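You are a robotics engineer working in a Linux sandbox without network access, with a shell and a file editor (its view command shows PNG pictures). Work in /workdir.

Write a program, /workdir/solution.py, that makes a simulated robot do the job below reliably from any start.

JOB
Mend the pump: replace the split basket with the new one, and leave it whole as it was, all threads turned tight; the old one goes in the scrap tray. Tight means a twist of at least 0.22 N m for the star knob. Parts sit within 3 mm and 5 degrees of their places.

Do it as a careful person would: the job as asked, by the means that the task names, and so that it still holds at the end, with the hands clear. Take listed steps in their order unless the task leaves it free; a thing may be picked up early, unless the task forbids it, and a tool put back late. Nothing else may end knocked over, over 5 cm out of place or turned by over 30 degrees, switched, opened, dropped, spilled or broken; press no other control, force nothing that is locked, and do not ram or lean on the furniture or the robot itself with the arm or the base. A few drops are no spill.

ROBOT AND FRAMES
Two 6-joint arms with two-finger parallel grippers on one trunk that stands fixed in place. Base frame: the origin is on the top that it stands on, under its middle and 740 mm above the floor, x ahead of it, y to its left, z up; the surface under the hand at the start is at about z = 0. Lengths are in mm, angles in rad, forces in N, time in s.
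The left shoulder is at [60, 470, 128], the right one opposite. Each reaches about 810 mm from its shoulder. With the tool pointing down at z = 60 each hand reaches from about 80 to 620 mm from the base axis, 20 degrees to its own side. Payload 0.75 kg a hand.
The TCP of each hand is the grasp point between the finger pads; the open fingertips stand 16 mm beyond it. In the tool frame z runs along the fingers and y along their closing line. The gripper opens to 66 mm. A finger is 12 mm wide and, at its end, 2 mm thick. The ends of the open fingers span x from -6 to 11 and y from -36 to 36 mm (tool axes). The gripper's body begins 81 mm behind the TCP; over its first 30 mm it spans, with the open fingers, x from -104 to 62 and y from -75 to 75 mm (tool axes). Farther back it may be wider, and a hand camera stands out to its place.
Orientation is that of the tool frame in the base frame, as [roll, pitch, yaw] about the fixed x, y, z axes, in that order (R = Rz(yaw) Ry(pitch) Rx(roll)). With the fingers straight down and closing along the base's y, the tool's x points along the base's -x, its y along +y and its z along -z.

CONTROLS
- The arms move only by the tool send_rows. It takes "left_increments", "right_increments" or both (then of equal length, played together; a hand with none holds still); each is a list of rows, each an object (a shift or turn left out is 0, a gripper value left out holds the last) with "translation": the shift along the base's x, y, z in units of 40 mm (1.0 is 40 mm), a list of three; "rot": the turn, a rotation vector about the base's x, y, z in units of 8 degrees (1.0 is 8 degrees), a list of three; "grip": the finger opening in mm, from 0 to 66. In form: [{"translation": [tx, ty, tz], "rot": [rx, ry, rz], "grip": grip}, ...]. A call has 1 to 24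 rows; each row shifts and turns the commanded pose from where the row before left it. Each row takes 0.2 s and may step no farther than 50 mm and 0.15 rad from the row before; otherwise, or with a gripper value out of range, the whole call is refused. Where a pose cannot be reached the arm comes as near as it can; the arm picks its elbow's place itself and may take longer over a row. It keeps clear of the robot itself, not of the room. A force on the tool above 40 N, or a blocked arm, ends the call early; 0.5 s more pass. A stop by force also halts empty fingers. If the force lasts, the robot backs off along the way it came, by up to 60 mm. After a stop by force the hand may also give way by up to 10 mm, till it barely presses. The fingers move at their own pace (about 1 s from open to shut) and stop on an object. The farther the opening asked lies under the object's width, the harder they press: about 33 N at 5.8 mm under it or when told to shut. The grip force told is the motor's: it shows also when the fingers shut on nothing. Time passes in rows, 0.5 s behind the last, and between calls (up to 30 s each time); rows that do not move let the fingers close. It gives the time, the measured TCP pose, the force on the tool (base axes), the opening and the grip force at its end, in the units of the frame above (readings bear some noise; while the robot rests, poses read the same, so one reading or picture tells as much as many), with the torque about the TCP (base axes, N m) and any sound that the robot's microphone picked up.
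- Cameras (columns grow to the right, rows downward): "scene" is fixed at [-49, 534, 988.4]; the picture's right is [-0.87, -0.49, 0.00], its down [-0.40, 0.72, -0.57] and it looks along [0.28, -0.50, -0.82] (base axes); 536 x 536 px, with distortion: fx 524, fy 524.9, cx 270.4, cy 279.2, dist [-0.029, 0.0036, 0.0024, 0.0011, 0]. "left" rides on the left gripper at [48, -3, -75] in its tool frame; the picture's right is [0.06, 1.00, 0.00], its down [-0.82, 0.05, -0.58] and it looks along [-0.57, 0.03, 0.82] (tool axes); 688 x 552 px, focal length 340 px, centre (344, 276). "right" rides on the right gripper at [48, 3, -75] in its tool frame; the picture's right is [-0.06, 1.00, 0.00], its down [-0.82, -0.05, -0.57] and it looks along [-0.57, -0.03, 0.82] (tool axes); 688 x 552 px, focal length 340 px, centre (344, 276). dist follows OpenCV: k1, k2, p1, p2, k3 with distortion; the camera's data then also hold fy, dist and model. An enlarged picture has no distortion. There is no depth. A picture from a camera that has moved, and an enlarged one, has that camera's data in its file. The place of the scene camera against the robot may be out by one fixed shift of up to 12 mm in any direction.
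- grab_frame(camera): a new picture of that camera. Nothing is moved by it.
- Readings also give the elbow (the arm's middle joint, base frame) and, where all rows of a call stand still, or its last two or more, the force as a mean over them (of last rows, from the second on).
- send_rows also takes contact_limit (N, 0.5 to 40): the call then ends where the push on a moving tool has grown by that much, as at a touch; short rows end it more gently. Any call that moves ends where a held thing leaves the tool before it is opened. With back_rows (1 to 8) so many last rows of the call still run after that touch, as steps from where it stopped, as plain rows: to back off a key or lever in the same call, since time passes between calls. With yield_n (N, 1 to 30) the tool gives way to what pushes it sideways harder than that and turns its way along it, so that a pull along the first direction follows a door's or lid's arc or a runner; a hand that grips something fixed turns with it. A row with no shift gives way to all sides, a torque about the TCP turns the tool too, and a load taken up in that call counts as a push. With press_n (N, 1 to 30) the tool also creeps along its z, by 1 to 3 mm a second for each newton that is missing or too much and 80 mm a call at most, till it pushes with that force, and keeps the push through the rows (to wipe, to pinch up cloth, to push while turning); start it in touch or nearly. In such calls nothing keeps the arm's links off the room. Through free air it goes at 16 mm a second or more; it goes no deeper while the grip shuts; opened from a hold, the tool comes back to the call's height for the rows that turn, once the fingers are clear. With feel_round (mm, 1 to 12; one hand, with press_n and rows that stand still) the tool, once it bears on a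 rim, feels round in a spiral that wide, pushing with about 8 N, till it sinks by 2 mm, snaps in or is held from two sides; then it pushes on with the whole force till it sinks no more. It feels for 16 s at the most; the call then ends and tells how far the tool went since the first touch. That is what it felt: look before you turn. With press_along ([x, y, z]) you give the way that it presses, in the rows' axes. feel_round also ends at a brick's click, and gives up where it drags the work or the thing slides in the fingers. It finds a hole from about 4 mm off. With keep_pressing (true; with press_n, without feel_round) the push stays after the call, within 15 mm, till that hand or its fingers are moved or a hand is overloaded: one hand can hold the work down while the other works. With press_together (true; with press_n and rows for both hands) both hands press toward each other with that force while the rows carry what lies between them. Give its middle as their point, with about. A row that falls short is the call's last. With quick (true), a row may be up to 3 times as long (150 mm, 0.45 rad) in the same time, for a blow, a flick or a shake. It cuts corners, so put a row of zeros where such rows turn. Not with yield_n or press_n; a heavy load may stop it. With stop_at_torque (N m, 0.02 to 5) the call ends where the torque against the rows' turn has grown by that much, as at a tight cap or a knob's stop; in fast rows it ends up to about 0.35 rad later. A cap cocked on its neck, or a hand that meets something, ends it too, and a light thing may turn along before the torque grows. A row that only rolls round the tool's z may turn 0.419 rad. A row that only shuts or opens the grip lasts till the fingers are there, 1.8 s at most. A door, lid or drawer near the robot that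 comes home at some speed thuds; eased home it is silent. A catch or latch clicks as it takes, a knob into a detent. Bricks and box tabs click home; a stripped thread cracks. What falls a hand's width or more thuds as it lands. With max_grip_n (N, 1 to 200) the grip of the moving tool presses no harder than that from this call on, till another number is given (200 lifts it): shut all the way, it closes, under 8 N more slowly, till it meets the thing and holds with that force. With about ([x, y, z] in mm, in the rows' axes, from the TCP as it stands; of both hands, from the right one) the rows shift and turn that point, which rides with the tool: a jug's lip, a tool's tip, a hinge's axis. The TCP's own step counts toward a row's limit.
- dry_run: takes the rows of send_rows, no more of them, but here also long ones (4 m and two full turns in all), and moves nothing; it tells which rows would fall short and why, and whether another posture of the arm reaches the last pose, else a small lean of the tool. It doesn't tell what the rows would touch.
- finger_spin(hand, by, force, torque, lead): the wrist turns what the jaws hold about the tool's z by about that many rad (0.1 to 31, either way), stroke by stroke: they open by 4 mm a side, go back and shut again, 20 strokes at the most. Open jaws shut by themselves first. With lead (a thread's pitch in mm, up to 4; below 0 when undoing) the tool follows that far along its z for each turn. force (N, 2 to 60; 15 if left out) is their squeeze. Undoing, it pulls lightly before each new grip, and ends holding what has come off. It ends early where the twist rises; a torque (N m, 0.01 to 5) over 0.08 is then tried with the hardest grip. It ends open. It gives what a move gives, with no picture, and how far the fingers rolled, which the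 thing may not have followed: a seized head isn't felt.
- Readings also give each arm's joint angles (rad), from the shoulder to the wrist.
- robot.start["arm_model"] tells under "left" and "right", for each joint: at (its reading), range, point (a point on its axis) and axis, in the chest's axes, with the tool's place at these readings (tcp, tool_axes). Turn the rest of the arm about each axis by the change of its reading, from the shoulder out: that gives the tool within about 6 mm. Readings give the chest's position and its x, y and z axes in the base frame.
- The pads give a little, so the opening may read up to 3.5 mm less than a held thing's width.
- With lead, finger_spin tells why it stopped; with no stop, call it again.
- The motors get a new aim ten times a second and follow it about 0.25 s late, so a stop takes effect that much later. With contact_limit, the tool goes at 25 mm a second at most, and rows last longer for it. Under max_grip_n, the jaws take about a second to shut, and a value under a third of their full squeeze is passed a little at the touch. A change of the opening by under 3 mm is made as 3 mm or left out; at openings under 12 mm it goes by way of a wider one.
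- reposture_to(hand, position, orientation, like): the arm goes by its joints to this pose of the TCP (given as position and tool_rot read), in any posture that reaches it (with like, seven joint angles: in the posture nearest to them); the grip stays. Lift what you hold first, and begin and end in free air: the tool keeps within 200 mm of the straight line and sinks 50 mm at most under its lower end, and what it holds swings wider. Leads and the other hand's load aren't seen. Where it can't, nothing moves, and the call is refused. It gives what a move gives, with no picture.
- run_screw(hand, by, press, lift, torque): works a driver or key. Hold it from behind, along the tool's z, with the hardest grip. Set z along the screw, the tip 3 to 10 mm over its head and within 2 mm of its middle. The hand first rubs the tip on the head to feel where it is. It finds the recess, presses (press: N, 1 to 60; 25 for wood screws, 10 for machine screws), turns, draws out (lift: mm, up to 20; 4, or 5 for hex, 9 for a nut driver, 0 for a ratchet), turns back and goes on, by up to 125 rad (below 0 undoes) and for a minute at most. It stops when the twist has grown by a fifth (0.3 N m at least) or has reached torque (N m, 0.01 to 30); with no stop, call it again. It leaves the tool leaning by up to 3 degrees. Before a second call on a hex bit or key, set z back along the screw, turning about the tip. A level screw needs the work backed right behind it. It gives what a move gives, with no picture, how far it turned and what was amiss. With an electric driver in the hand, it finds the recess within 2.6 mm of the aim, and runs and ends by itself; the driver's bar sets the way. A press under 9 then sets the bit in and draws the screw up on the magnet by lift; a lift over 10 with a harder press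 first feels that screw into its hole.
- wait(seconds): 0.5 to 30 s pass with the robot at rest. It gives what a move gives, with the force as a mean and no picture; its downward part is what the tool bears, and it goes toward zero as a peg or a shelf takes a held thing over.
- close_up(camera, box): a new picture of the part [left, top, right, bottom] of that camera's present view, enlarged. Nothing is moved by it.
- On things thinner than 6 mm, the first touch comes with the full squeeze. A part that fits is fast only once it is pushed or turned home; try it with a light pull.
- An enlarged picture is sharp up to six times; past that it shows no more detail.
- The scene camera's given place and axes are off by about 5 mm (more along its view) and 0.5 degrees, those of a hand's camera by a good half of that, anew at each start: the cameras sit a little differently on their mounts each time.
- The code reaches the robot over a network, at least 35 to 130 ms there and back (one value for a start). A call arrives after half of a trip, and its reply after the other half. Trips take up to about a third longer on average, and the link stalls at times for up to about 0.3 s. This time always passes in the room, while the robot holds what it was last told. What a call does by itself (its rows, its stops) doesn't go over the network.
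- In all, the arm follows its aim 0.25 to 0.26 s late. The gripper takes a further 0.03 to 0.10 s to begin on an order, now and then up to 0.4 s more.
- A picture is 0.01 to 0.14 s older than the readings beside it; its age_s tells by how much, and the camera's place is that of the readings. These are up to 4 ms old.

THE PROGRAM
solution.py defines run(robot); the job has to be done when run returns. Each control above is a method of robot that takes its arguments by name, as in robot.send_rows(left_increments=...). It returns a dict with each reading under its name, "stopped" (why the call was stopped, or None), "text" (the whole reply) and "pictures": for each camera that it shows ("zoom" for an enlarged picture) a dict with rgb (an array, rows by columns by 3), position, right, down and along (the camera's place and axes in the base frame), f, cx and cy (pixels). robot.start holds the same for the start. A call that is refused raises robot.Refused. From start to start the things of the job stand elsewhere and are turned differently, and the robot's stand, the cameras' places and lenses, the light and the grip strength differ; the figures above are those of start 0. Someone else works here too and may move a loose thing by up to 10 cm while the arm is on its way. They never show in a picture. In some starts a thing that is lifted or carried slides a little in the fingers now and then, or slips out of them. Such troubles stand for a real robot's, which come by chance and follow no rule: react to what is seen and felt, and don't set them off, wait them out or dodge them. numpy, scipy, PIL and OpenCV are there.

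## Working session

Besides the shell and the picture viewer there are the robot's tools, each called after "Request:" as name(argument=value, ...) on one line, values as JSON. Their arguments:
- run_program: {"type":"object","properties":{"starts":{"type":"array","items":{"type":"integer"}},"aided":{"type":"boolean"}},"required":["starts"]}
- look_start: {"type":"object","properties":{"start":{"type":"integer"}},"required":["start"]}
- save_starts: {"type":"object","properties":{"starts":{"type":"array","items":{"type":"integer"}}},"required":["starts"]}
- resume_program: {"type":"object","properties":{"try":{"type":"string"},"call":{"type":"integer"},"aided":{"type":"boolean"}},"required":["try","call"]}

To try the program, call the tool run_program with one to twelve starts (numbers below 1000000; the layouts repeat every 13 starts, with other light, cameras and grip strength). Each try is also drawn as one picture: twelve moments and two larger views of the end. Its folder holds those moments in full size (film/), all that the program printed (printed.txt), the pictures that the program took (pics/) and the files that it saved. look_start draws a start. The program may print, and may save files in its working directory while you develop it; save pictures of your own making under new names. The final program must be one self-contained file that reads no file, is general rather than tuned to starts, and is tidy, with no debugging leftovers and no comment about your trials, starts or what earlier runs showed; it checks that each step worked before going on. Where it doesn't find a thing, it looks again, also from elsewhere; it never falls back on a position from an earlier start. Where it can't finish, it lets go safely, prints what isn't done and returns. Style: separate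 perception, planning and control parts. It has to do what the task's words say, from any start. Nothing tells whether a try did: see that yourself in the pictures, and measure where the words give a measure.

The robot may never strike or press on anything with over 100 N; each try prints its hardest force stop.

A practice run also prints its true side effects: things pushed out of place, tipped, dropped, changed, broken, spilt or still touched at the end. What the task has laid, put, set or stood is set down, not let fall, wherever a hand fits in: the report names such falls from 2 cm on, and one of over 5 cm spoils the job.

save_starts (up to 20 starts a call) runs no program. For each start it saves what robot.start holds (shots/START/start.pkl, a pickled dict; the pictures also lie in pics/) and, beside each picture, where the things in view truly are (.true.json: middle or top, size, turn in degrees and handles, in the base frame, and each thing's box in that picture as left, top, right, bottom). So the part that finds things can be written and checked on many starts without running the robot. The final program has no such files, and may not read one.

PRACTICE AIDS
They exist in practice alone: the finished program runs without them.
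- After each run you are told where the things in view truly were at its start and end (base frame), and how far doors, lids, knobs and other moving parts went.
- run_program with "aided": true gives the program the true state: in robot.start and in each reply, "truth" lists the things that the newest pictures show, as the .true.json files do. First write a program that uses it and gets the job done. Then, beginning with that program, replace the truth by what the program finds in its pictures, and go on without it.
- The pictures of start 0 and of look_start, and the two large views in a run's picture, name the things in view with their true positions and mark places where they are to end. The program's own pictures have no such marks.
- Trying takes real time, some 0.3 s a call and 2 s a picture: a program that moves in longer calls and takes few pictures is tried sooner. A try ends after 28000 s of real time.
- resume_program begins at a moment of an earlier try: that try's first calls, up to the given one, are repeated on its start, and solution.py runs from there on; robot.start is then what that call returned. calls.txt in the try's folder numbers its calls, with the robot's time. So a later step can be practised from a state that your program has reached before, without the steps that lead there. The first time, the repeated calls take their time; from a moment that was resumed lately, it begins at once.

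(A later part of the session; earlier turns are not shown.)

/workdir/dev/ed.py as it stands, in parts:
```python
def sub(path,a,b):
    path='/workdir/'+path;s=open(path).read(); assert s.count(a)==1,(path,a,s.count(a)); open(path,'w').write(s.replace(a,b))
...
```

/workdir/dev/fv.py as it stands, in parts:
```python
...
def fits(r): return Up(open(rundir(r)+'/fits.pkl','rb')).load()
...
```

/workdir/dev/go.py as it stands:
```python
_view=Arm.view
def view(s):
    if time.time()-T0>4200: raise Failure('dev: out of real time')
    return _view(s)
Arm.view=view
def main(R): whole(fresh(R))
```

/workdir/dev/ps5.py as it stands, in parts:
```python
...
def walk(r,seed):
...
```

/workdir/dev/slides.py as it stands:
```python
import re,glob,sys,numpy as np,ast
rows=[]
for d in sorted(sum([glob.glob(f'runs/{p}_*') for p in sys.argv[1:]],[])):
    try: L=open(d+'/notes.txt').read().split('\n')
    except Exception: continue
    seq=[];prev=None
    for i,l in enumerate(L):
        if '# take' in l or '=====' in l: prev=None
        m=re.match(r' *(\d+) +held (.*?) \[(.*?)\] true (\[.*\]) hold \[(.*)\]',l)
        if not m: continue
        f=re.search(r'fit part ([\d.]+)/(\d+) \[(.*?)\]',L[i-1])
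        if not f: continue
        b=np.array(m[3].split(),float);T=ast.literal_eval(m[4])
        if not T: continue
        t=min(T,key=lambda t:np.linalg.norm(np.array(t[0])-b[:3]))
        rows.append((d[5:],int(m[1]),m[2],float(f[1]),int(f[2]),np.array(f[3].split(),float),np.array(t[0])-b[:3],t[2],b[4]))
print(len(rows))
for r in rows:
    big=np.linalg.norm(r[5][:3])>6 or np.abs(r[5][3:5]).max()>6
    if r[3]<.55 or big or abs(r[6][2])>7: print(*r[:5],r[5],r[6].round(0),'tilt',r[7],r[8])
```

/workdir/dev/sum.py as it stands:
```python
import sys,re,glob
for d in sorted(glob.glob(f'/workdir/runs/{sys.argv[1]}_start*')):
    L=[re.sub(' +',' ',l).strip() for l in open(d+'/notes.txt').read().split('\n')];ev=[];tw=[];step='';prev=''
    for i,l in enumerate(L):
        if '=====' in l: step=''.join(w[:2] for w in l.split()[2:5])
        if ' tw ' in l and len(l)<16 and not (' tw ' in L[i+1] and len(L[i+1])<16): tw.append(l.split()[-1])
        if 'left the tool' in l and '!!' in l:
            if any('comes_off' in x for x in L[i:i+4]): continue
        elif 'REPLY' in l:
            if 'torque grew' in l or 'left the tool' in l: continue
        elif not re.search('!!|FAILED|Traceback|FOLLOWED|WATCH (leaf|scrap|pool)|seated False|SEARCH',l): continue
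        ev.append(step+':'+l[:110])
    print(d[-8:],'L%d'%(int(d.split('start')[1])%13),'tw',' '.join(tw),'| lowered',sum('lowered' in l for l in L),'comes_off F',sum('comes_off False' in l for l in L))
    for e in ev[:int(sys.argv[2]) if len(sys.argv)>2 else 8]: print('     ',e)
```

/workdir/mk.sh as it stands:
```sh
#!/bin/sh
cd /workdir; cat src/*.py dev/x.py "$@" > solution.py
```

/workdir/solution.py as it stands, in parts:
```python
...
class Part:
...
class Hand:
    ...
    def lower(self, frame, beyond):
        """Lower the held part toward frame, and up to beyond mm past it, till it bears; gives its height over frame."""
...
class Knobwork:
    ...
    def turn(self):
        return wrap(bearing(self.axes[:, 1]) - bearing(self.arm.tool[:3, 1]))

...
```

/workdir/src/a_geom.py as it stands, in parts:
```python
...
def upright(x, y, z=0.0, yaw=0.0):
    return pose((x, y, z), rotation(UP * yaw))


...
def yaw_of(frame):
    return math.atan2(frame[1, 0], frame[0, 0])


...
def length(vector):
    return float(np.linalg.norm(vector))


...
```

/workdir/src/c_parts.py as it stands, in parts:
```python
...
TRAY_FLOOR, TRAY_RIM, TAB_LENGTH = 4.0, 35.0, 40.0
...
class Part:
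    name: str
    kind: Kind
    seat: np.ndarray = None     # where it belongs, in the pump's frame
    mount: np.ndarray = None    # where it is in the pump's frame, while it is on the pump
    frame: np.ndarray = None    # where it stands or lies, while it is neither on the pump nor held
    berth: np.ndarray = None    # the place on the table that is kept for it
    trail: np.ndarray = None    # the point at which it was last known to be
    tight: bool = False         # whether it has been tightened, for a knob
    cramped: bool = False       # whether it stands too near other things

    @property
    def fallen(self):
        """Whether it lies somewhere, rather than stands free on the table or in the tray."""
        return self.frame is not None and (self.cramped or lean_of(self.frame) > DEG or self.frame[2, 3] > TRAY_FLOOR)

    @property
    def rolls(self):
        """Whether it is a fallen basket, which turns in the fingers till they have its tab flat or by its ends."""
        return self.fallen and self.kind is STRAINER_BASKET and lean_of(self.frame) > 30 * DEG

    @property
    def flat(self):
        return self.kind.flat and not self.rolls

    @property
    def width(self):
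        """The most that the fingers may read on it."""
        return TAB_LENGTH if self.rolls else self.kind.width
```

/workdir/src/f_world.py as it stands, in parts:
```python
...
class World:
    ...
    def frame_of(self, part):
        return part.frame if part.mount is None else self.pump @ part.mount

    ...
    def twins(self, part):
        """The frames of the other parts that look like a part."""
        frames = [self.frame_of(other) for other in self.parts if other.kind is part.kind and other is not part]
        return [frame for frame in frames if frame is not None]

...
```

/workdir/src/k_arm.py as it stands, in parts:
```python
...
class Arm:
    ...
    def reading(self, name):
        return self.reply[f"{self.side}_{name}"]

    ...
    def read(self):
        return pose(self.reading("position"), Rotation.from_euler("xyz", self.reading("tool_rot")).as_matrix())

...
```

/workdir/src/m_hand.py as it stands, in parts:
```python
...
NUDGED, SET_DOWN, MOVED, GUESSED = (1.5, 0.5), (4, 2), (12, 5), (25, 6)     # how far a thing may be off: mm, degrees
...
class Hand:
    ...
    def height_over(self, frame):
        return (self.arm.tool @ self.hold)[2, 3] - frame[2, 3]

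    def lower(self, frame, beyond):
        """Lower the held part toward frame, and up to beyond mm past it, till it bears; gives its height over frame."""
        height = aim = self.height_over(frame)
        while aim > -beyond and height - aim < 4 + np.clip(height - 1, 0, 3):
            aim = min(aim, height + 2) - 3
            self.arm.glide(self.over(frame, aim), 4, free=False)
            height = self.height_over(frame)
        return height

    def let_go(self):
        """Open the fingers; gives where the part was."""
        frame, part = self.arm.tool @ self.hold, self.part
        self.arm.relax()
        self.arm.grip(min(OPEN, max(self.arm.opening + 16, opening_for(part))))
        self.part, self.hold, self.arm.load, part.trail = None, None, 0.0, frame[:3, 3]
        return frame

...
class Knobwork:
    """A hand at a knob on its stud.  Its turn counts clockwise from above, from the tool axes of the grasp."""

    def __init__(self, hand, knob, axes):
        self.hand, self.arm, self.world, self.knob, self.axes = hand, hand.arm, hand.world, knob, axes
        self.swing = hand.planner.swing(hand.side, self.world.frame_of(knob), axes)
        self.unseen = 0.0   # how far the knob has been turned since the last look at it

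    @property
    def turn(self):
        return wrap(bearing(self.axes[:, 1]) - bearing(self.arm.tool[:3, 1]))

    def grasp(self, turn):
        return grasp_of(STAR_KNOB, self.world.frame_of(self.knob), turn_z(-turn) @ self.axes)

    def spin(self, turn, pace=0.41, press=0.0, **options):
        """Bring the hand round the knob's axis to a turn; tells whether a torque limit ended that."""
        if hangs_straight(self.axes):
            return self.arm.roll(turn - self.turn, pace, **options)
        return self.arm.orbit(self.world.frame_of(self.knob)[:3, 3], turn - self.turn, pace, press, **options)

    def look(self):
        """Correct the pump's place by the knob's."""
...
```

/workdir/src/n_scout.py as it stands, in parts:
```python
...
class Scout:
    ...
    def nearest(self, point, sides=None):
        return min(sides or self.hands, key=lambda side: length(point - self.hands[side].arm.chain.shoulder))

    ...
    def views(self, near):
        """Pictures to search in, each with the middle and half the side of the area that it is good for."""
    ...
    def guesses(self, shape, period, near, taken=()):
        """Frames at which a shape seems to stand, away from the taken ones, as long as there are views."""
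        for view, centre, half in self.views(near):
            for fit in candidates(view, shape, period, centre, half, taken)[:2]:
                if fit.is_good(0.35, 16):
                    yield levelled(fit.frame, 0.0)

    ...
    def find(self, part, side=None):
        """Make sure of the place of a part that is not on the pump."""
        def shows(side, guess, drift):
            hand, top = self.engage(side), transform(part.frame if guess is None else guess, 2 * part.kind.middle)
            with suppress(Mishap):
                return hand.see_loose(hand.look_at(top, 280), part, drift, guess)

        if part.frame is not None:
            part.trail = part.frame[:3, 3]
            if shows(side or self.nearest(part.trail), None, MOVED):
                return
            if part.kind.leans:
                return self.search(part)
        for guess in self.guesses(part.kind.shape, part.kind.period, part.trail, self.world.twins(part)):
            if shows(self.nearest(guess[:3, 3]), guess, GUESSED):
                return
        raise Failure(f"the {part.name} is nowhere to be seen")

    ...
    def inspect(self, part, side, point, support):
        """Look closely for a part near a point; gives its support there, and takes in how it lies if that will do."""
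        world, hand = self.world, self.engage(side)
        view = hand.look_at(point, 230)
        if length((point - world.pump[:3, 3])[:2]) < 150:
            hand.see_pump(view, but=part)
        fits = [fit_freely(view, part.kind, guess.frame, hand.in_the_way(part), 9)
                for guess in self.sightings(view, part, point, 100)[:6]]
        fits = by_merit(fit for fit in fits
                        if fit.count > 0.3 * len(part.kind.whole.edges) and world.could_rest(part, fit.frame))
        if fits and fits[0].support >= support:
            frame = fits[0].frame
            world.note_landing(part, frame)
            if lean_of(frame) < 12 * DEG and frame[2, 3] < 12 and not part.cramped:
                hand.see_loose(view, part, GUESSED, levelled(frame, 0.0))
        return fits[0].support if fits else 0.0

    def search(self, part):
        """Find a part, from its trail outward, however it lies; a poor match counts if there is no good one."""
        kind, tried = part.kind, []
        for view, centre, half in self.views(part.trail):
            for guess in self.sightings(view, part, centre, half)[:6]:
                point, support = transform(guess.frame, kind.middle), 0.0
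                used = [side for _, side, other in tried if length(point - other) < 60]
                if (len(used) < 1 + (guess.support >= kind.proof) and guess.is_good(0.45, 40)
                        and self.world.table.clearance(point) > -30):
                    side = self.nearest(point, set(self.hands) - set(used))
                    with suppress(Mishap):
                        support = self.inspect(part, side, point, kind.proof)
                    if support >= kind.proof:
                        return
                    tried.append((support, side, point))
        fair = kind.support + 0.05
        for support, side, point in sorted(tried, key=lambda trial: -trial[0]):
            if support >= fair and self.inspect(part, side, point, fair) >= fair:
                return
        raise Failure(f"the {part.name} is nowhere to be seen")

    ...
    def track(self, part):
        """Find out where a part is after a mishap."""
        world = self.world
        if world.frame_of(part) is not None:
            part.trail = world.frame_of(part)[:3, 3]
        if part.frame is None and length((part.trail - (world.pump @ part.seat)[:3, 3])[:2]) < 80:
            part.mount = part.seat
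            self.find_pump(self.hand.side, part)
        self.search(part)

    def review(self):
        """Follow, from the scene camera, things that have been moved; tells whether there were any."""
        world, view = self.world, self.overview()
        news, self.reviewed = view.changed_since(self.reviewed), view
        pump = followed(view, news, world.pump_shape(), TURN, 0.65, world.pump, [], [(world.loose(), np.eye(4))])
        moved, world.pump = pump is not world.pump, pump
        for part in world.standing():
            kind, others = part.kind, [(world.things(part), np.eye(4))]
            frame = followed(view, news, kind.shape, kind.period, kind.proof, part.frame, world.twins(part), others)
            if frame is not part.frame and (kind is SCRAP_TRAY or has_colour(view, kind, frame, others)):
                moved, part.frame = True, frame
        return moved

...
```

```bash
cd /workdir && python3 - <<'EOF'
exec(open('dev/ed.py').read())
sub('src/m_hand.py','''        height = aim = self.height_over(frame)
        while aim > -beyond and height - aim < 4 + np.clip(height - 1, 0, 3):
''','''        height = aim = self.height_over(frame)
        bearing_push = self.arm.push + 12
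        while aim > -beyond and height - aim < 4 + np.clip(height - 1, 0, 3) and self.arm.push < bearing_push:
''')
sub('src/k_arm.py','''    @property
    def twist(self):''','''    @property
    def push(self):
        """The force that the hand exerts downward."""
        return self.reading("force")[2]

    @property
    def twist(self):''')
sub('src/m_hand.py',"part.trail = None, None, 0.0, frame[:3, 3]","part.trail = None, None, 0.0, frame")
sub('src/c_parts.py',"trail: np.ndarray = None    # the point at which it was last known to be","trail: np.ndarray = None    # where it was last known to be")
sub('src/c_parts.py','''        return TAB_LENGTH if self.rolls else self.kind.width
''','''        return TAB_LENGTH if self.rolls else self.kind.width

    def found_at(self, frame):
        """Its frame, from a fit that has found it again; a round part, whose turn doesn't show, keeps its last one."""
        return frame if self.kind.period else frame @ upright(0, 0, 0, yaw_of(self.trail) - yaw_of(frame))
''')
sub('src/n_scout.py','''        if part.frame is not None:
            part.trail = part.frame[:3, 3]
            if shows(side or self.nearest(part.trail), None, MOVED):
                return
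            if part.kind.leans:
                return self.search(part)
        for guess in self.guesses(part.kind.shape, part.kind.period, part.trail, self.world.twins(part)):
''','''        near = None
        if part.frame is not None:
            part.trail, near = part.frame, part.frame[:3, 3]
            if shows(side or self.nearest(near), None, MOVED):
                return
            if part.kind.leans:
                return self.search(part)
        for guess in self.guesses(part.kind.shape, part.kind.period, near, self.world.twins(part)):
''')
sub('src/n_scout.py',"            frame = fits[0].frame\n","            frame = part.found_at(fits[0].frame)\n")
sub('src/n_scout.py',"in self.views(part.trail):","in self.views(part.trail[:3, 3]):")
sub('src/n_scout.py','''            part.trail = world.frame_of(part)[:3, 3]
        if part.frame is None and length((part.trail - (world.pump @ part.seat)[:3, 3])[:2]) < 80:
''','''            part.trail = world.frame_of(part)
        if part.frame is None and length((part.trail - world.pump @ part.seat)[:2, 3]) < 80:
''')
sub('src/n_scout.py',"moved, part.frame = True, frame","moved, part.frame = True, part.found_at(frame)")
EOF
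grep -n "trail" src/*.py dev/x.py dev/inject.py dev/drops.py | cut -c1-170; awk 'length>120{print FILENAME": "FNR}' src/*.py; cat dev/inject.py dev/drops.py
```

```text
src/c_parts.py:104:    trail: np.ndarray = None    # where it was last known to be
src/c_parts.py:129:        return frame if self.kind.period else frame @ upright(0, 0, 0, yaw_of(self.trail) - yaw_of(frame))
src/k_arm.py:20:    slack by which the joint trails its aim in the direction in which it last moved.
src/m_hand.py:234:        self.part, self.hold, self.arm.load, part.trail = None, None, 0.0, frame
src/n_scout.py:94:            part.trail, near = part.frame, part.frame[:3, 3]
src/n_scout.py:130:        """Find a part, from its trail outward, however it lies; a poor match counts if there is no good one."""
src/n_scout.py:132:        for view, centre, half in self.views(part.trail[:3, 3]):
src/n_scout.py:160:            part.trail = world.frame_of(part)
src/n_scout.py:161:        if part.frame is None and length((part.trail - world.pump @ part.seat)[:2, 3]) < 80:
# dev only: lets a carried part go at a random moment
DROP=dict(when=lambda part:True,armed=False,rng=np.random.default_rng())
_hover=Hand.hover
def hover(s,places,on_pump):
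    DROP['armed']=DROP['when'](s.part);DROP['name']=s.part.name
    try: return _hover(s,places,on_pump)
    finally: DROP['armed']=False
Hand.hover=hover
_send=Arm.send
def send(s,steps,grip=None,**o):
    if not DROP['armed'] or len(steps)<4: return _send(s,steps,grip,**o)
    DROP['armed']=False
    k=int(DROP["rng"].integers(1,min(len(steps)-2,9)))
    rows=[{"translation":[float(v) for v in x[:3]/40],"rot":[float(v) for v in x[3:]/(8*DEG)]} for x in steps[:k+4]]
    rows[k]['grip']=min(66.,s.opening+20)
    at=s.aim[:3,3]+sum(x[:3] for x in steps[:k+1]);note('DROP',DROP['name'],'row',k,'of',len(steps),'at',at,'v',steps[k][:3]*5)
    for f in range(0,len(rows),24): s.reply=s.robot.send_rows(**{f"{s.side}_increments":rows[f:f+24]})
    s.aim=None;s.grip(0)
    raise Mishap('the held thing left the tool')
Arm.send=send
_view=Arm.view
def view(s):
    if time.time()-T0>3600: raise Failure('dev: out of real time')
    return _view(s)
Arm.view=view
DROP['when']=lambda part:DROP['rng'].random()<(0.3 if part.kind is STAR_KNOB else 0.5)
def main(R): whole(fresh(R))
```

```bash
cd /workdir && ./mk.sh dev/go.py && python3 -c "import ast;ast.parse(open('solution.py').read())"
```

```text
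(no output)
```

Request:
run_program(starts=[296,297,298,299,300,301,302,303,304,305,306,307], aided=true)

```text
start 296: the program ran to its end; ended at 1314 s after 609 calls; force stops 0; side effects: none; picture: runs/053_start296/film.png
truly, at the start (base frame, mm): pool pump middle [237.0, -148.0, 117.0], turned -63.0 degrees; new basket middle [296.0, -483.0, 64.0], turned -90.0 degrees; strainer lid middle [204.0, -83.0, 184.0], turned -63.0 degrees; clamp bar middle [204.0, -83.0, 216.0], turned 27.0 degrees; star knob middle [129.0, -121.0, 237.0], turned -63.0 degrees; star knob middle [280.0, -46.0, 237.0], turned -63.0 degrees; split basket middle [204.0, -83.0, 117.0], turned -63.0 degrees; scrap tray top [400.0, 185.0, 4.0], turned -90.0 degrees; garden sliding door middle [567.0, 763.0, 394.0], slid to 1250.0 (shut 0.0, open 1250.0); scrap tray middle [400.0, 185.0, 18.0], turned -90.0 degrees; leaflet middle [624.0, 262.0, 133.0], turned -86.0 degrees
truly, at the end (base frame, mm): pool pump middle [236.0, -149.0, 117.0], turned -63.0 degrees; new basket middle [202.0, -84.0, 117.0], turned 119.0 degrees; strainer lid middle [202.0, -85.0, 184.0], turned -63.0 degrees; clamp bar middle [202.0, -84.0, 216.0], turned 27.0 degrees; star knob middle [128.0, -122.0, 237.0], turned -48.0 degrees; star knob middle [278.0, -46.0, 237.0], turned -78.0 degrees; split basket middle [399.0, 184.0, 68.0], turned -11.0 degrees
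truly, parts that move: garden sliding door slides from 0 (shut) to 1250 (open) mm: 1250 at the start, 1250 to 1250 on the way, 1250 at the end
real 1704 steps left 0

start 297: the program ran to its end; ended at 1259 s after 587 calls; force stops 0; side effects: none; picture: runs/053_start297/film.png
truly, at the start (base frame, mm): pool pump middle [250.0, 153.0, 117.0], turned 135.0 degrees; new basket middle [-44.0, 135.0, 64.0], turned -27.0 degrees; strainer lid middle [302.0, 102.0, 184.0], turned 135.0 degrees; clamp bar middle [302.0, 102.0, 216.0], turned -135.0 degrees; star knob middle [361.0, 161.0, 237.0], turned 135.0 degrees; star knob middle [243.0, 42.0, 237.0], turned 135.0 degrees; split basket middle [302.0, 102.0, 117.0], turned 135.0 degrees; scrap tray top [0.0, -185.0, 4.0], turned 90.0 degrees
truly, at the end (base frame, mm): pool pump middle [250.0, 154.0, 117.0], turned 136.0 degrees; new basket middle [302.0, 103.0, 117.0], turned -45.0 degrees; strainer lid middle [302.0, 104.0, 184.0], turned 135.0 degrees; clamp bar middle [303.0, 102.0, 216.0], turned -135.0 degrees; star knob middle [361.0, 162.0, 237.0], turned 157.0 degrees; star knob middle [243.0, 43.0, 237.0], turned 156.0 degrees; split basket middle [-7.0, -187.0, 68.0], turned 43.0 degrees
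real 1680 steps left 0

start 298: the program ran to its end; ended at 1227 s after 613 calls; force stops 0; side effects: none; picture: runs/053_start298/film.png
truly, at the start (base frame, mm): pool pump middle [179.0, 60.0, 117.0], turned -83.0 degrees; new basket middle [376.0, -27.0, 64.0], turned 12.0 degrees; strainer lid middle [170.0, 132.0, 184.0], turned -83.0 degrees; clamp bar middle [170.0, 132.0, 216.0], turned 7.0 degrees; star knob middle [87.0, 122.0, 237.0], turned -83.0 degrees; star knob middle [253.0, 142.0, 237.0], turned -83.0 degrees; split basket middle [170.0, 132.0, 117.0], turned -83.0 degrees; scrap tray top [400.0, 285.0, 4.0], turned -90.0 degrees; scrap tray middle [400.0, 285.0, 18.0], turned -90.0 degrees
truly, at the end (base frame, mm): pool pump middle [178.0, 61.0, 117.0], turned -83.0 degrees; new basket middle [169.0, 133.0, 117.0], turned -83.0 degrees; strainer lid middle [169.0, 134.0, 184.0], turned -84.0 degrees; clamp bar middle [168.0, 134.0, 216.0], turned 6.0 degrees; star knob middle [86.0, 123.0, 237.0], turned 26.0 degrees; star knob middle [253.0, 143.0, 237.0], turned -72.0 degrees; split basket middle [388.0, 285.0, 68.0], turned -89.0 degrees; scrap tray top [400.0, 285.0, 4.0], turned -90.0 degrees; scrap tray middle [400.0, 285.0, 18.0], turned -90.0 degrees; leaflet middle [650.0, 365.0, 133.0], turned -85.0 degrees
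truly, parts that move: garden sliding door slides from 0 (shut) to 1250 (open) mm: 1250 at the start, 1250 to 1250 on the way, 1250 at the end
While bringing the new basket to the seat: the new basket is not where it was.
real 1551 steps left 0

start 299: the program ran to its end; ended at 1589 s after 650 calls; force stops 0; side effects: none; picture: runs/053_start299/film.png
truly, at the start (base frame, mm): pool pump middle [240.0, -79.0, 117.0], turned -102.0 degrees; new basket middle [305.0, -381.0, 64.0], turned -6.0 degrees; strainer lid middle [255.0, -8.0, 184.0], turned -102.0 degrees; clamp bar middle [255.0, -8.0, 216.0], turned -12.0 degrees; star knob middle [173.0, 10.0, 237.0], turned -102.0 degrees; star knob middle [337.0, -25.0, 237.0], turned -102.0 degrees; split basket middle [255.0, -8.0, 117.0], turned -102.0 degrees; scrap tray top [300.0, 235.0, 4.0], turned -90.0 degrees; garden sliding door middle [467.0, 813.0, 394.0], slid to 1250.0 (shut 0.0, open 1250.0); scrap tray middle [300.0, 235.0, 18.0], turned -90.0 degrees; leaflet middle [529.0, 191.0, 133.0], turned -92.0 degrees
truly, at the end (base frame, mm): pool pump middle [241.0, -80.0, 117.0], turned -103.0 degrees; new basket middle [258.0, -9.0, 117.0], turned 77.0 degrees; strainer lid middle [258.0, -9.0, 184.0], turned -103.0 degrees; clamp bar middle [257.0, -8.0, 216.0], turned -13.0 degrees; star knob middle [176.0, 10.0, 237.0], turned -96.0 degrees; star knob middle [340.0, -28.0, 237.0], turned -126.0 degrees; split basket middle [300.0, 235.0, 68.0], turned -43.0 degrees; scrap tray top [300.0, 235.0, 4.0], turned -90.0 degrees; garden sliding door middle [467.0, 813.0, 394.0], slid to 1250.0 (shut 0.0, open 1250.0); scrap tray middle [300.0, 235.0, 18.0], turned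 -90.0 degrees; leaflet middle [529.0, 191.0, 133.0], turned -92.0 degrees
truly, parts that move: garden sliding door slides from 0 (shut) to 1250 (open) mm: 1250 at the start, 1250 to 1250 on the way, 1250 at the end
real 1935 steps left 0

start 300: the program ran to its end; ended at 1160 s after 573 calls; force stops 0; side effects: none; picture: runs/053_start300/film.png
truly, at the start (base frame, mm): pool pump middle [179.0, 27.0, 117.0], turned -92.0 degrees; new basket middle [367.0, -331.0, 64.0], turned -114.0 degrees; strainer lid middle [183.0, 100.0, 184.0], turned -92.0 degrees; clamp bar middle [183.0, 100.0, 216.0], turned -2.0 degrees; star knob middle [99.0, 103.0, 237.0], turned -92.0 degrees; star knob middle [266.0, 96.0, 237.0], turned -92.0 degrees; split basket middle [183.0, 100.0, 117.0], turned -92.0 degrees; scrap tray top [420.0, -12.0, 4.0], turned 120.0 degrees
truly, at the end (base frame, mm): pool pump middle [180.0, 27.0, 117.0], turned -92.0 degrees; new basket middle [183.0, 100.0, 117.0], turned -92.0 degrees; strainer lid middle [183.0, 100.0, 184.0], turned -93.0 degrees; clamp bar middle [182.0, 101.0, 216.0], turned -3.0 degrees; star knob middle [99.0, 104.0, 237.0], turned -67.0 degrees; star knob middle [267.0, 97.0, 237.0], turned -77.0 degrees; split basket middle [422.0, -13.0, 68.0], turned -54.0 degrees; scrap tray top [420.0, -12.0, 4.0], turned 120.0 degrees; garden sliding door middle [567.0, 763.0, 394.0], slid to 1250.0 (shut 0.0, open 1250.0)
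truly, parts that move: garden sliding door slides from 0 (shut) to 1250 (open) mm: 1250 at the start, 1250 to 1250 on the way, 1250 at the end
While bringing the new basket to the seat: the new basket is not where it was.
real 1481 steps left 0

start 301: the program ran to its end; ended at 1896 s after 731 calls; force stops 0; side effects: none; picture: runs/053_start301/film.png
truly, at the start (base frame, mm): pool pump middle [328.0, -125.0, 117.0], turned -146.0 degrees; new basket middle [263.0, -365.0, 64.0], turned 88.0 degrees; strainer lid middle [388.0, -84.0, 184.0], turned -146.0 degrees; clamp bar middle [388.0, -84.0, 216.0], turned -56.0 degrees; star knob middle [341.0, -14.0, 237.0], turned -146.0 degrees; star knob middle [436.0, -153.0, 237.0], turned -146.0 degrees; split basket middle [388.0, -84.0, 117.0], turned -146.0 degrees; scrap tray top [400.0, 185.0, 4.0], turned -90.0 degrees; garden sliding door middle [567.0, 763.0, 394.0], slid to 1250.0 (shut 0.0, open 1250.0); leaflet middle [612.0, 310.0, 133.0], turned -92.0 degrees; scrap tray middle [400.0, 185.0, 18.0], turned -90.0 degrees
truly, at the end (base frame, mm): pool pump middle [329.0, -126.0, 117.0], turned -146.0 degrees; new basket middle [390.0, -86.0, 117.0], turned 35.0 degrees; strainer lid middle [389.0, -84.0, 184.0], turned -145.0 degrees; clamp bar middle [389.0, -85.0, 216.0], turned -56.0 degrees; star knob middle [342.0, -15.0, 237.0], turned -125.0 degrees; star knob middle [436.0, -155.0, 237.0], turned -151.0 degrees; split basket middle [389.0, 186.0, 68.0], turned -132.0 degrees; scrap tray top [400.0, 185.0, 4.0], turned -90.0 degrees; garden sliding door middle [567.0, 763.0, 394.0], slid to 1250.0 (shut 0.0, open 1250.0); leaflet middle [612.0, 310.0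, 133.0], turned -92.0 degrees
truly, parts that move: garden sliding door slides from 0 (shut) to 1250 (open) mm: 1250 at the start, 1250 to 1250 on the way, 1250 at the end
real 2246 steps left 0

start 302: the program ran to its end; ended at 1412 s after 629 calls; force stops 0; side effects: none; picture: runs/053_start302/film.png
truly, at the start (base frame, mm): pool pump middle [199.0, -110.0, 117.0], turned -98.0 degrees; new basket middle [459.0, -138.0, 64.0], turned 78.0 degrees; strainer lid middle [209.0, -38.0, 184.0], turned -98.0 degrees; clamp bar middle [209.0, -38.0, 216.0], turned -8.0 degrees; star knob middle [126.0, -27.0, 237.0], turned -98.0 degrees; star knob middle [292.0, -49.0, 237.0], turned -98.0 degrees; split basket middle [209.0, -38.0, 117.0], turned -98.0 degrees; scrap tray top [431.0, 130.0, 4.0], turned 73.0 degrees; leaflet middle [644.0, 360.0, 133.0], turned -91.0 degrees
truly, at the end (base frame, mm): pool pump middle [198.0, -111.0, 117.0], turned -97.0 degrees; new basket middle [206.0, -40.0, 117.0], turned 85.0 degrees; strainer lid middle [206.0, -40.0, 184.0], turned -97.0 degrees; clamp bar middle [207.0, -38.0, 216.0], turned -7.0 degrees; star knob middle [124.0, -29.0, 237.0], turned -78.0 degrees; star knob middle [290.0, -49.0, 237.0], turned -86.0 degrees; split basket middle [433.0, 130.0, 68.0], turned -43.0 degrees; leaflet middle [644.0, 360.0, 133.0], turned -91.0 degrees
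real 1759 steps left 0

start 303: the program ran to its end; ended at 1363 s after 570 calls; force stops 0; side effects: none; picture: runs/053_start303/film.png
truly, at the start (base frame, mm): pool pump middle [236.0, -118.0, 117.0], turned -82.0 degrees; new basket middle [340.0, -390.0, 64.0], turned -94.0 degrees; strainer lid middle [226.0, -46.0, 184.0], turned -82.0 degrees; clamp bar middle [226.0, -46.0, 216.0], turned 8.0 degrees; star knob middle [143.0, -57.0, 237.0], turned -82.0 degrees; star knob middle [310.0, -35.0, 237.0], turned -82.0 degrees; split basket middle [226.0, -46.0, 117.0], turned -82.0 degrees; scrap tray top [400.0, 185.0, 4.0], turned -90.0 degrees; garden sliding door middle [567.0, 763.0, 394.0], slid to 1250.0 (shut 0.0, open 1250.0); leaflet middle [617.0, 316.0, 133.0], turned -88.0 degrees; scrap tray middle [400.0, 185.0, 18.0], turned -90.0 degrees
truly, at the end (base frame, mm): pool pump middle [235.0, -119.0, 117.0], turned -82.0 degrees; new basket middle [225.0, -46.0, 117.0], turned 98.0 degrees; strainer lid middle [224.0, -47.0, 184.0], turned -82.0 degrees; clamp bar middle [224.0, -47.0, 216.0], turned 8.0 degrees; star knob middle [142.0, -58.0, 237.0], turned -56.0 degrees; star knob middle [308.0, -35.0, 237.0], turned -74.0 degrees; split basket middle [402.0, 186.0, 68.0], turned -10.0 degrees; garden sliding door middle [567.0, 763.0, 394.0], slid to 1250.0 (shut 0.0, open 1250.0); leaflet middle [617.0, 316.0, 133.0], turned -88.0 degrees
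truly, parts that move: garden sliding door slides from 0 (shut) to 1250 (open) mm: 1250 at the start, 1250 to 1250 on the way, 1250 at the end
real 1767 steps left 0

start 304: the program ran to its end; ended at 1405 s after 580 calls; force stops 0; side effects: none; picture: runs/053_start304/film.png
truly, at the start (base frame, mm): pool pump middle [191.0, -97.0, 117.0], turned -85.0 degrees; new basket middle [431.0, -334.0, 64.0], turned -77.0 degrees; strainer lid middle [184.0, -24.0, 184.0], turned -85.0 degrees; clamp bar middle [184.0, -24.0, 216.0], turned 5.0 degrees; star knob middle [101.0, -32.0, 237.0], turned -85.0 degrees; star knob middle [268.0, -16.0, 237.0], turned -85.0 degrees; split basket middle [184.0, -24.0, 117.0], turned -85.0 degrees; scrap tray top [400.0, 185.0, 4.0], turned -90.0 degrees; garden sliding door middle [567.0, 763.0, 394.0], slid to 1250.0 (shut 0.0, open 1250.0); scrap tray middle [400.0, 185.0, 18.0], turned -90.0 degrees
truly, at the end (base frame, mm): pool pump middle [191.0, -97.0, 117.0], turned -84.0 degrees; new basket middle [184.0, -24.0, 117.0], turned -84.0 degrees; strainer lid middle [182.0, -25.0, 184.0], turned -84.0 degrees; clamp bar middle [183.0, -24.0, 216.0], turned 6.0 degrees; star knob middle [100.0, -33.0, 237.0], turned -63.0 degrees; star knob middle [267.0, -17.0, 237.0], turned -106.0 degrees; split basket middle [403.0, 186.0, 68.0], turned -40.0 degrees; scrap tray top [400.0, 185.0, 4.0], turned -90.0 degrees; garden sliding door middle [567.0, 763.0, 394.0], slid to 1250.0 (shut 0.0, open 1250.0)
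truly, parts that move: garden sliding door slides from 0 (shut) to 1250 (open) mm: 1250 at the start, 1250 to 1250 on the way, 1250 at the end
real 1757 steps left 0

start 305: the program ran to its end; ended at 1407 s after 628 calls; force stops 0; side effects: none; picture: runs/053_start305/film.png
truly, at the start (base frame, mm): pool pump middle [272.0, -103.0, 117.0], turned -85.0 degrees; new basket middle [339.0, -468.0, 64.0], turned -84.0 degrees; strainer lid middle [265.0, -30.0, 184.0], turned -85.0 degrees; clamp bar middle [265.0, -30.0, 216.0], turned 5.0 degrees; star knob middle [182.0, -38.0, 237.0], turned -85.0 degrees; star knob middle [349.0, -22.0, 237.0], turned -85.0 degrees; split basket middle [265.0, -30.0, 117.0], turned -85.0 degrees; scrap tray top [400.0, 185.0, 4.0], turned -90.0 degrees; garden sliding door middle [567.0, 763.0, 394.0], slid to 1250.0 (shut 0.0, open 1250.0); scrap tray middle [400.0, 185.0, 18.0], turned -90.0 degrees
truly, at the end (base frame, mm): pool pump middle [270.0, -103.0, 117.0], turned -85.0 degrees; new basket middle [263.0, -31.0, 117.0], turned 98.0 degrees; strainer lid middle [263.0, -30.0, 184.0], turned -87.0 degrees; clamp bar middle [263.0, -29.0, 216.0], turned 5.0 degrees; star knob middle [179.0, -38.0, 237.0], turned -70.0 degrees; star knob middle [346.0, -22.0, 237.0], turned -90.0 degrees; split basket middle [399.0, 183.0, 68.0], turned -39.0 degrees; scrap tray top [400.0, 185.0, 4.0], turned -90.0 degrees; garden sliding door middle [567.0, 763.0, 394.0], slid to 1250.0 (shut 0.0, open 1250.0)
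truly, parts that move: garden sliding door slides from 0 (shut) to 1250 (open) mm: 1250 at the start, 1250 to 1250 on the way, 1250 at the end
While bringing the clamp bar to the table: stopped in row 6 (right hand): the held thing left the tool; the commanded pose is now the measured one.
real 1738 steps left 0

start 306: the program ran to its end; ended at 1414 s after 604 calls; force stops 0; side effects: none; picture: runs/053_start306/film.png
truly, at the start (base frame, mm): pool pump middle [278.0, -112.0, 117.0], turned -39.0 degrees; new basket middle [382.0, -446.0, 64.0], turned 80.0 degrees; strainer lid middle [222.0, -66.0, 184.0], turned -39.0 degrees; clamp bar middle [222.0, -66.0, 216.0], turned 51.0 degrees; star knob middle [169.0, -131.0, 237.0], turned -39.0 degrees; star knob middle [275.0, -1.0, 237.0], turned -39.0 degrees; split basket middle [222.0, -66.0, 117.0], turned -39.0 degrees; scrap tray top [400.0, 185.0, 4.0], turned -90.0 degrees; garden sliding door middle [567.0, 763.0, 394.0], slid to 1250.0 (shut 0.0, open 1250.0); scrap tray middle [400.0, 185.0, 18.0], turned -90.0 degrees
truly, at the end (base frame, mm): pool pump middle [277.0, -113.0, 117.0], turned -39.0 degrees; new basket middle [220.0, -66.0, 117.0], turned -38.0 degrees; strainer lid middle [220.0, -68.0, 184.0], turned -38.0 degrees; clamp bar middle [219.0, -67.0, 216.0], turned 51.0 degrees; star knob middle [168.0, -133.0, 237.0], turned -53.0 degrees; star knob middle [272.0, -1.0, 237.0], turned -52.0 degrees; split basket middle [399.0, 184.0, 68.0], turned -9.0 degrees; garden sliding door middle [567.0, 763.0, 394.0], slid to 1250.0 (shut 0.0, open 1250.0)
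truly, parts that move: garden sliding door slides from 0 (shut) to 1250 (open) mm: 1250 at the start, 1250 to 1250 on the way, 1250 at the end
While bringing the new basket to the seat: the new basket is not where it was.
real 1764 steps left 0

start 307: the program ran to its end; ended at 1961 s after 755 calls; force stops 0; side effects: none; picture: runs/053_start307/film.png
truly, at the start (base frame, mm): pool pump middle [261.0, -70.0, 117.0], turned -90.0 degrees; new basket middle [76.0, -212.0, 64.0], turned 17.0 degrees; strainer lid middle [261.0, 3.0, 184.0], turned -90.0 degrees; clamp bar middle [261.0, 3.0, 216.0], turned 0.0 degrees; star knob middle [177.0, 3.0, 237.0], turned -90.0 degrees; star knob middle [345.0, 3.0, 237.0], turned -90.0 degrees; split basket middle [261.0, 3.0, 117.0], turned -90.0 degrees; scrap tray top [250.0, 235.0, 4.0], turned -90.0 degrees; leaflet middle [463.0, 339.0, 133.0], turned -87.0 degrees; garden sliding door middle [417.0, 813.0, 394.0], slid to 1250.0 (shut 0.0, open 1250.0); scrap tray middle [250.0, 235.0, 18.0], turned -90.0 degrees
truly, at the end (base frame, mm): pool pump middle [259.0, -71.0, 117.0], turned -89.0 degrees; new basket middle [257.0, 2.0, 117.0], turned -89.0 degrees; strainer lid middle [257.0, 1.0, 184.0], turned -91.0 degrees; clamp bar middle [257.0, 3.0, 216.0], turned 1.0 degrees; star knob middle [173.0, 0.0, 237.0], turned -83.0 degrees; star knob middle [341.0, 3.0, 237.0], turned -92.0 degrees; split basket middle [250.0, 233.0, 68.0], turned -80.0 degrees; scrap tray top [250.0, 235.0, 4.0], turned -90.0 degrees; leaflet middle [463.0, 339.0, 133.0], turned -87.0 degrees; garden sliding door middle [417.0, 813.0, 394.0], slid to 1250.0 (shut 0.0, open 1250.0); scrap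 tray middle [250.0, 235.0, 18.0], turned -90.0 degrees
truly, parts that move: garden sliding door slides from 0 (shut) to 1250 (open) mm: 1250 at the start, 1250 to 1250 on the way, 1250 at the end
real 2295 steps left 0
```

```bash
cd /workdir && python3 dev/sum.py 053 | cut -c1-170; python3 /tmp/low.py 053 | head -14 | cut -c1-170; python3 dev/slides.py 053 | cut -c1-150 | tail -22
```

```text
start296 L10 tw 0.45 0.25 0.40 0.44 | lowered 11 comes_off F 2
start297 L11 tw 0.43 0.43 0.28 0.47 0.45 | lowered 11 comes_off F 2
start298 L12 tw 0.49 0.47 0.29 0.43 0.46 | lowered 13 comes_off F 2
      nebase:263 !! Mishap see_closely the new basket is not where it was
      nebase:265 # SEARCH new basket
start299 L0 tw 0.48 0.22 0.43 0.44 | lowered 10 comes_off F 2
start300 L1 tw 0.50 0.52 0.31 0.43 0.46 | lowered 11 comes_off F 2
      nebase:255 !! Mishap see_closely the new basket is not where it was
      nebase:257 # SEARCH new basket
start301 L2 tw 0.46 0.43 | lowered 12 comes_off F 2
start302 L3 tw 0.44 0.28 0.43 0.49 | lowered 11 comes_off F 2
start303 L4 tw 0.42 0.25 0.43 | lowered 10 comes_off F 2
start304 L5 tw 0.44 0.31 0.44 0.45 | lowered 10 comes_off F 2
      spbatr:255 FOLLOWED 160 [ 432.3 -333. 0. 103.8 0. ] -> [ 524.5 -351.2 0. 101.6 0. ] pic 58
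start305 L6 tw 0.44 0.30 0.43 0.44 | lowered 10 comes_off F 2
      clbata:205 !! Mishap send stopped in row 6 (right hand): the held thing left the tool; the commanded pose is now the 
      clbata:213 # SEARCH clamp bar
start306 L7 tw 0.44 0.29 0.39 0.47 | lowered 10 comes_off F 2
      nebase:289 !! Mishap see_closely the new basket is not where it was
      nebase:291 # SEARCH new basket
start307 L8 tw 0.49 0.38 0.44 0.46 | lowered 10 comes_off F 2
set_down 0 260 6 [12.3 14.3 18.5 19.7]
set_down 260 320 8 [ 3.2 11.  13.7 14. ]
set_down 320 400 19 [ 2.7  9.  12.2 13.6]
set_down 400 480 16 [2.9 4.8 8.8 9.2]
set_down 480 700 17 [-1.8  2.3  6.2  7.8]
fit_on 320 400 11 [ 4.1  6.3 10.4 10.7]
fit_on 400 480 28 [-0.6  4.5  8.4 11.4]
fit_on 480 700 24 [-3.5  3.5  6.3 12.1]
('053_start298', 324, 'set_down', 'new basket') 203 -1.5 z [129.7 124.8 123.7 120.1 119.7 119.5] F [-0.4 -0.2 -1.6  0.7  8.6 19.7]
('053_start307', 249, 'set_down', 'clamp bar') 222 -1.9 z [27.3 24.2 21.6 18.5 17.3 16.8] F [-1.9 -2.7 -2.9 -0.7  7.5 17.3]
('053_start298', 82, 'set_down', 'star knob') 222 -0.4 z [45.  41.8 38.8 36.  32.9 32.5] F [-0.8 -2.8 -0.7 -2.2 -1.4 14.7]
('053_start297', 120, 'set_down', 'star knob') 263 0.2 z [37.3 32.6 30.6 28.  26.5 26.4] F [-0.4 -1.2 -2.   0.5  5.4 14. ]
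('053_start306', 242, 'set_down', 'strainer lid') 242 -0.6 z [62.7 60.8 56.5 54.9 52.8 52.7] F [-3.2 -2.2 -1.7 -2.7  3.8 14. ]
('053_start303', 205, 'set_down', 'clamp bar') 292 -0.8 z [26.7 24.6 21.9 20.  19.9 19.6] F [-2.9 -3.7 -3.1 -1.   3.  13.6]
315
053_start296 313 new basket 0.86 94 [-0.6 -1.6 -6.  -0.9  0.2 -0.1] [ 3. -5.  1.] tilt 1 1.0
053_start297 199 clamp bar 1.0 69 [ 0.1 -0.1 -6.   0.3  0.1  0.3] [-2. -1.  1.] tilt 1 0.6
053_start297 258 split basket 0.8 85 [-0.1  0.  -6.9  0.  -0.2  0.1] [-4. -1.  1.] tilt 0 0.3
053_start299 276 strainer lid 0.27 101 [ 0.6  2.1  2.7  0.3  0.2 -0. ] [-5. -2.  1.] tilt 0 0.5
053_start299 366 strainer lid 0.29 98 [-0.   0.3  2.  -1.3  2.1  0. ] [-4.  0. -0.] tilt 0 0.4
053_start301 282 strainer lid 0.87 62 [ 0.7  0.6  8.8 -0.3 -0.   0. ] [-6.  4.  0.] tilt 0 0.5
053_start301 423 strainer lid 0.26 95 [-1.3 -0.1 -1.7 -0.7  1.5 -0. ] [-6.  4. -0.] tilt 0 0.5
053_start303 257 split basket 0.4 103 [-9.9  1.5 -3.6  0.7  3.7  0.1] [-6.  3. -0.] tilt 1 0.3
053_start305 230 clamp bar 0.32 74 [ 0.5 -1.6  8.7  0.5 -3.6  0. ] [-3. -1.  1.] tilt 3 3.6
053_start305 259 strainer lid 0.23 110 [ 1.9  1.3  1.  -0.   0.1  0. ] [-3. -0.  0.] tilt 0 0.4
053_start305 262 strainer lid 0.89 94 [ 0.2  0.3 -6.8 -0.2 -0.2 -0. ] [-1. -2. -1.] tilt 1 1.0
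053_start307 242 clamp bar 0.88 68 [-0.1  0.2 16.4  0.9 -0.  -0.1] [-6. -6.  2.] tilt 0 1.0
053_start307 402 clamp bar 0.07 71 [-0.1  1.4  3.5  9.4 -0.4  0.9] [-7. -5.  1.] tilt 0 0.4
053_start307 406 clamp bar 0.11 72 [ 1.5 -0.1  3.7  0.3 -9.5 -0.6] [-11.  -7.  -1.] tilt 1 0.3
```

```bash
cd /workdir && rm -rf bak/src_054 && cp -r src bak/src_054 && cat src/*.py > solution.py && cp solution.py bak/solution_054.py && (python3 -m pyflakes solution.py 2>&1 | head -5); python3 - <<'EOF'
import ast,re,collections
src=open('/workdir/solution.py').read();t=ast.parse(src)
names=collections.Counter(re.findall(r'[A-Za-z_]\w*',src))
for n in ast.walk(t):
    if isinstance(n,(ast.FunctionDef,ast.ClassDef)) and names[n.name]<2 and not n.name.startswith('__'): print('unused',n.name)
for n in t.body:
    if isinstance(n,ast.Assign):
        for x in ast.walk(n.targets[0]):
            if isinstance(x,ast.Name) and names[x.id]<2: print('unused',x.id)
    if isinstance(n,(ast.Import,ast.ImportFrom)):
        for a in n.names:
            if names[a.asname or a.name]<2: print('unused import',a.name)
print([l.strip() for l in src.split('\n') if re.search(r'print\(|open\(|truth|debug|TODO|\btrial|\bruns? \d',l)])
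EOF
cat src/e_hand.py src/f_error.py
```

```text
python3.13: No module named pyflakes
['for support, side, point in sorted(tried, key=lambda trial: -trial[0]):', 'print(f"While bringing the {part.name} to the {goal}: {mishap}.")', 'print(f"Stopped: {trouble}.")', 'print("Not done: " + "; ".join(f"{part.name} to the {goal}" for part, goal in job.steps) + ".")']


def finger_shape(opening):
    """The outline of the two fingers as the hand camera sees it, in the tool frame."""
    shape = Shape()
    for s in (-1, 1):
        near, far, root, back, heel = finger_corners(opening, s)[:5]
        shape += line(near, far, (0, -s, 0), DARK, 1.0) + line(far, root, (0, -s, 0), DARK, 2.0)
        shape += line(back, heel, (1, 0, 1), DARK, 1.5)
    return shape


def finger_corners(opening, side):
    corners = np.array([[8.05, 0.05, 16.1], [-1.4, -0.15, 15.5], [-19.7, 5.0, -35.0],
                        [8.05, 2.05, 16.1], [15.6, 17.0, -20.0], [20.5, 26.7, -43.3],
                        [-29.0, 7.5, -60.0], [19.5, 12.0, -32.0], [19.5, 70.0, -32.0], [-29.0, 70.0, -60.0]])
    return (corners + (0, opening / 2, 0)) * (1, side, 1)


def mask_fingers(view, tool, opening):
    """Block the parts of a hand camera's view that its own fingers cover."""
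    for side in (-1, 1):
        pixels = view.project(transform(tool, finger_corners(opening, side)))[0]
        for corners in ([3, 0, 1, 6, 9, 5], [7, 8, 9, 6]):
            cv2.fillPoly(view.cover, [np.round(pixels[corners]).astype(np.int32)], 0)
    view.cover = cv2.erode(view.cover, np.ones((9, 9)))


def camera_mount(pictures, given):
    """How a camera truly sits on its hand, from pictures of the wide open fingers before different grounds."""
    view = View(dict(pictures[0], rgb=np.max([picture["rgb"] for picture in pictures], axis=0)), given)
    shape = finger_shape(OPEN)
    guesses = [guess for depth in range(-14, 15, 2)
               for guess in best_shifts(view, shape, pose(depth * given[:3, 2]), 54, keep=1)]
    _, start = max(guesses, key=lambda guess: guess[0])
    fit = fit_shape(view, shape, np.eye(4), spread(3, 3, 3, 0.3, 0.3, 0.3), reach=6, start=start)
    return inverse(fit.frame) @ given if fit.is_good(0.7) else None


# =============================================================================
# Perception: where a hand truly is
# =============================================================================


class HandError:
    """Learns how far the true tool pose lies from the one the motors read.

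    A Gaussian process over the joint angles: joint offsets, sag under the arm's own
    weight and under a load, a shift of the whole frame, and a small local remainder.
    """

    def __init__(self, chain):
        self.chain = chain
        self.postures, self.bases = [], np.zeros((0, 30))
        self.errors, self.weights, self.gram = np.zeros(0), np.zeros(0), np.zeros((0, 0))

    def basis(self, q, load):
        tool, jacobian, weight = self.chain.tool(q), self.chain.jacobian(q), self.chain.burden(q)
        frame = np.eye(6)
        frame[:3, 3:] = np.cross(np.eye(3), tool[:3, 3] - self.chain.shoulder).T
        own = np.kron(np.eye(2), tool[:3, :3])
        return np.hstack([jacobian * 1.6 * DEG,
                          jacobian * weight * [0, 1 / 700, 1 / 400, 1 / 100, 1 / 100, 0] * 0.6 * DEG,
                          jacobian * -jacobian[2] * load / 2000 * 0.5 * DEG,
                          frame * [5, 5, 2, 0.2 * DEG, 0.2 * DEG, 0.5 * DEG],
                          own * [0.7, 0.7, 0.7, 0.3 * DEG, 0.3 * DEG, 0.3 * DEG]])

    def local(self, q, postures):
        distance = (((q - np.reshape(postures, (-1, 6))) / [0.3, 0.3, 0.4, 0.5, 0.4, 1.0]) ** 2).sum(1)
        return np.kron(np.exp(-0.5 * distance), spread(0.8, 0.8, 0.8, 0.2, 0.2, 0.2))

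    def covariances(self, q, load):
        """Of the error at q with itself and with the errors that have been seen."""
        basis = self.basis(q, load)
        return basis @ basis.T + self.local(q, q), basis @ self.bases.T + self.local(q, self.postures)

    def at(self, q, load):
        """The error at q, as a nudge about the TCP."""
        return self.covariances(q, load)[1] @ self.weights

    def doubt(self, q, load):
        own, shared = self.covariances(q, load)
        return own - shared @ np.linalg.solve(self.gram, shared.T)

    def learn(self, q, load, error, noise):
        own, shared = self.covariances(q, load)
        self.gram = np.block([[self.gram, shared.T], [shared, own + noise]])
        self.postures.append(q)
        self.bases = np.vstack([self.bases, self.basis(q, load)])
        self.errors = np.r_[self.errors, error]
        self.weights = np.linalg.solve(self.gram, self.errors)
```

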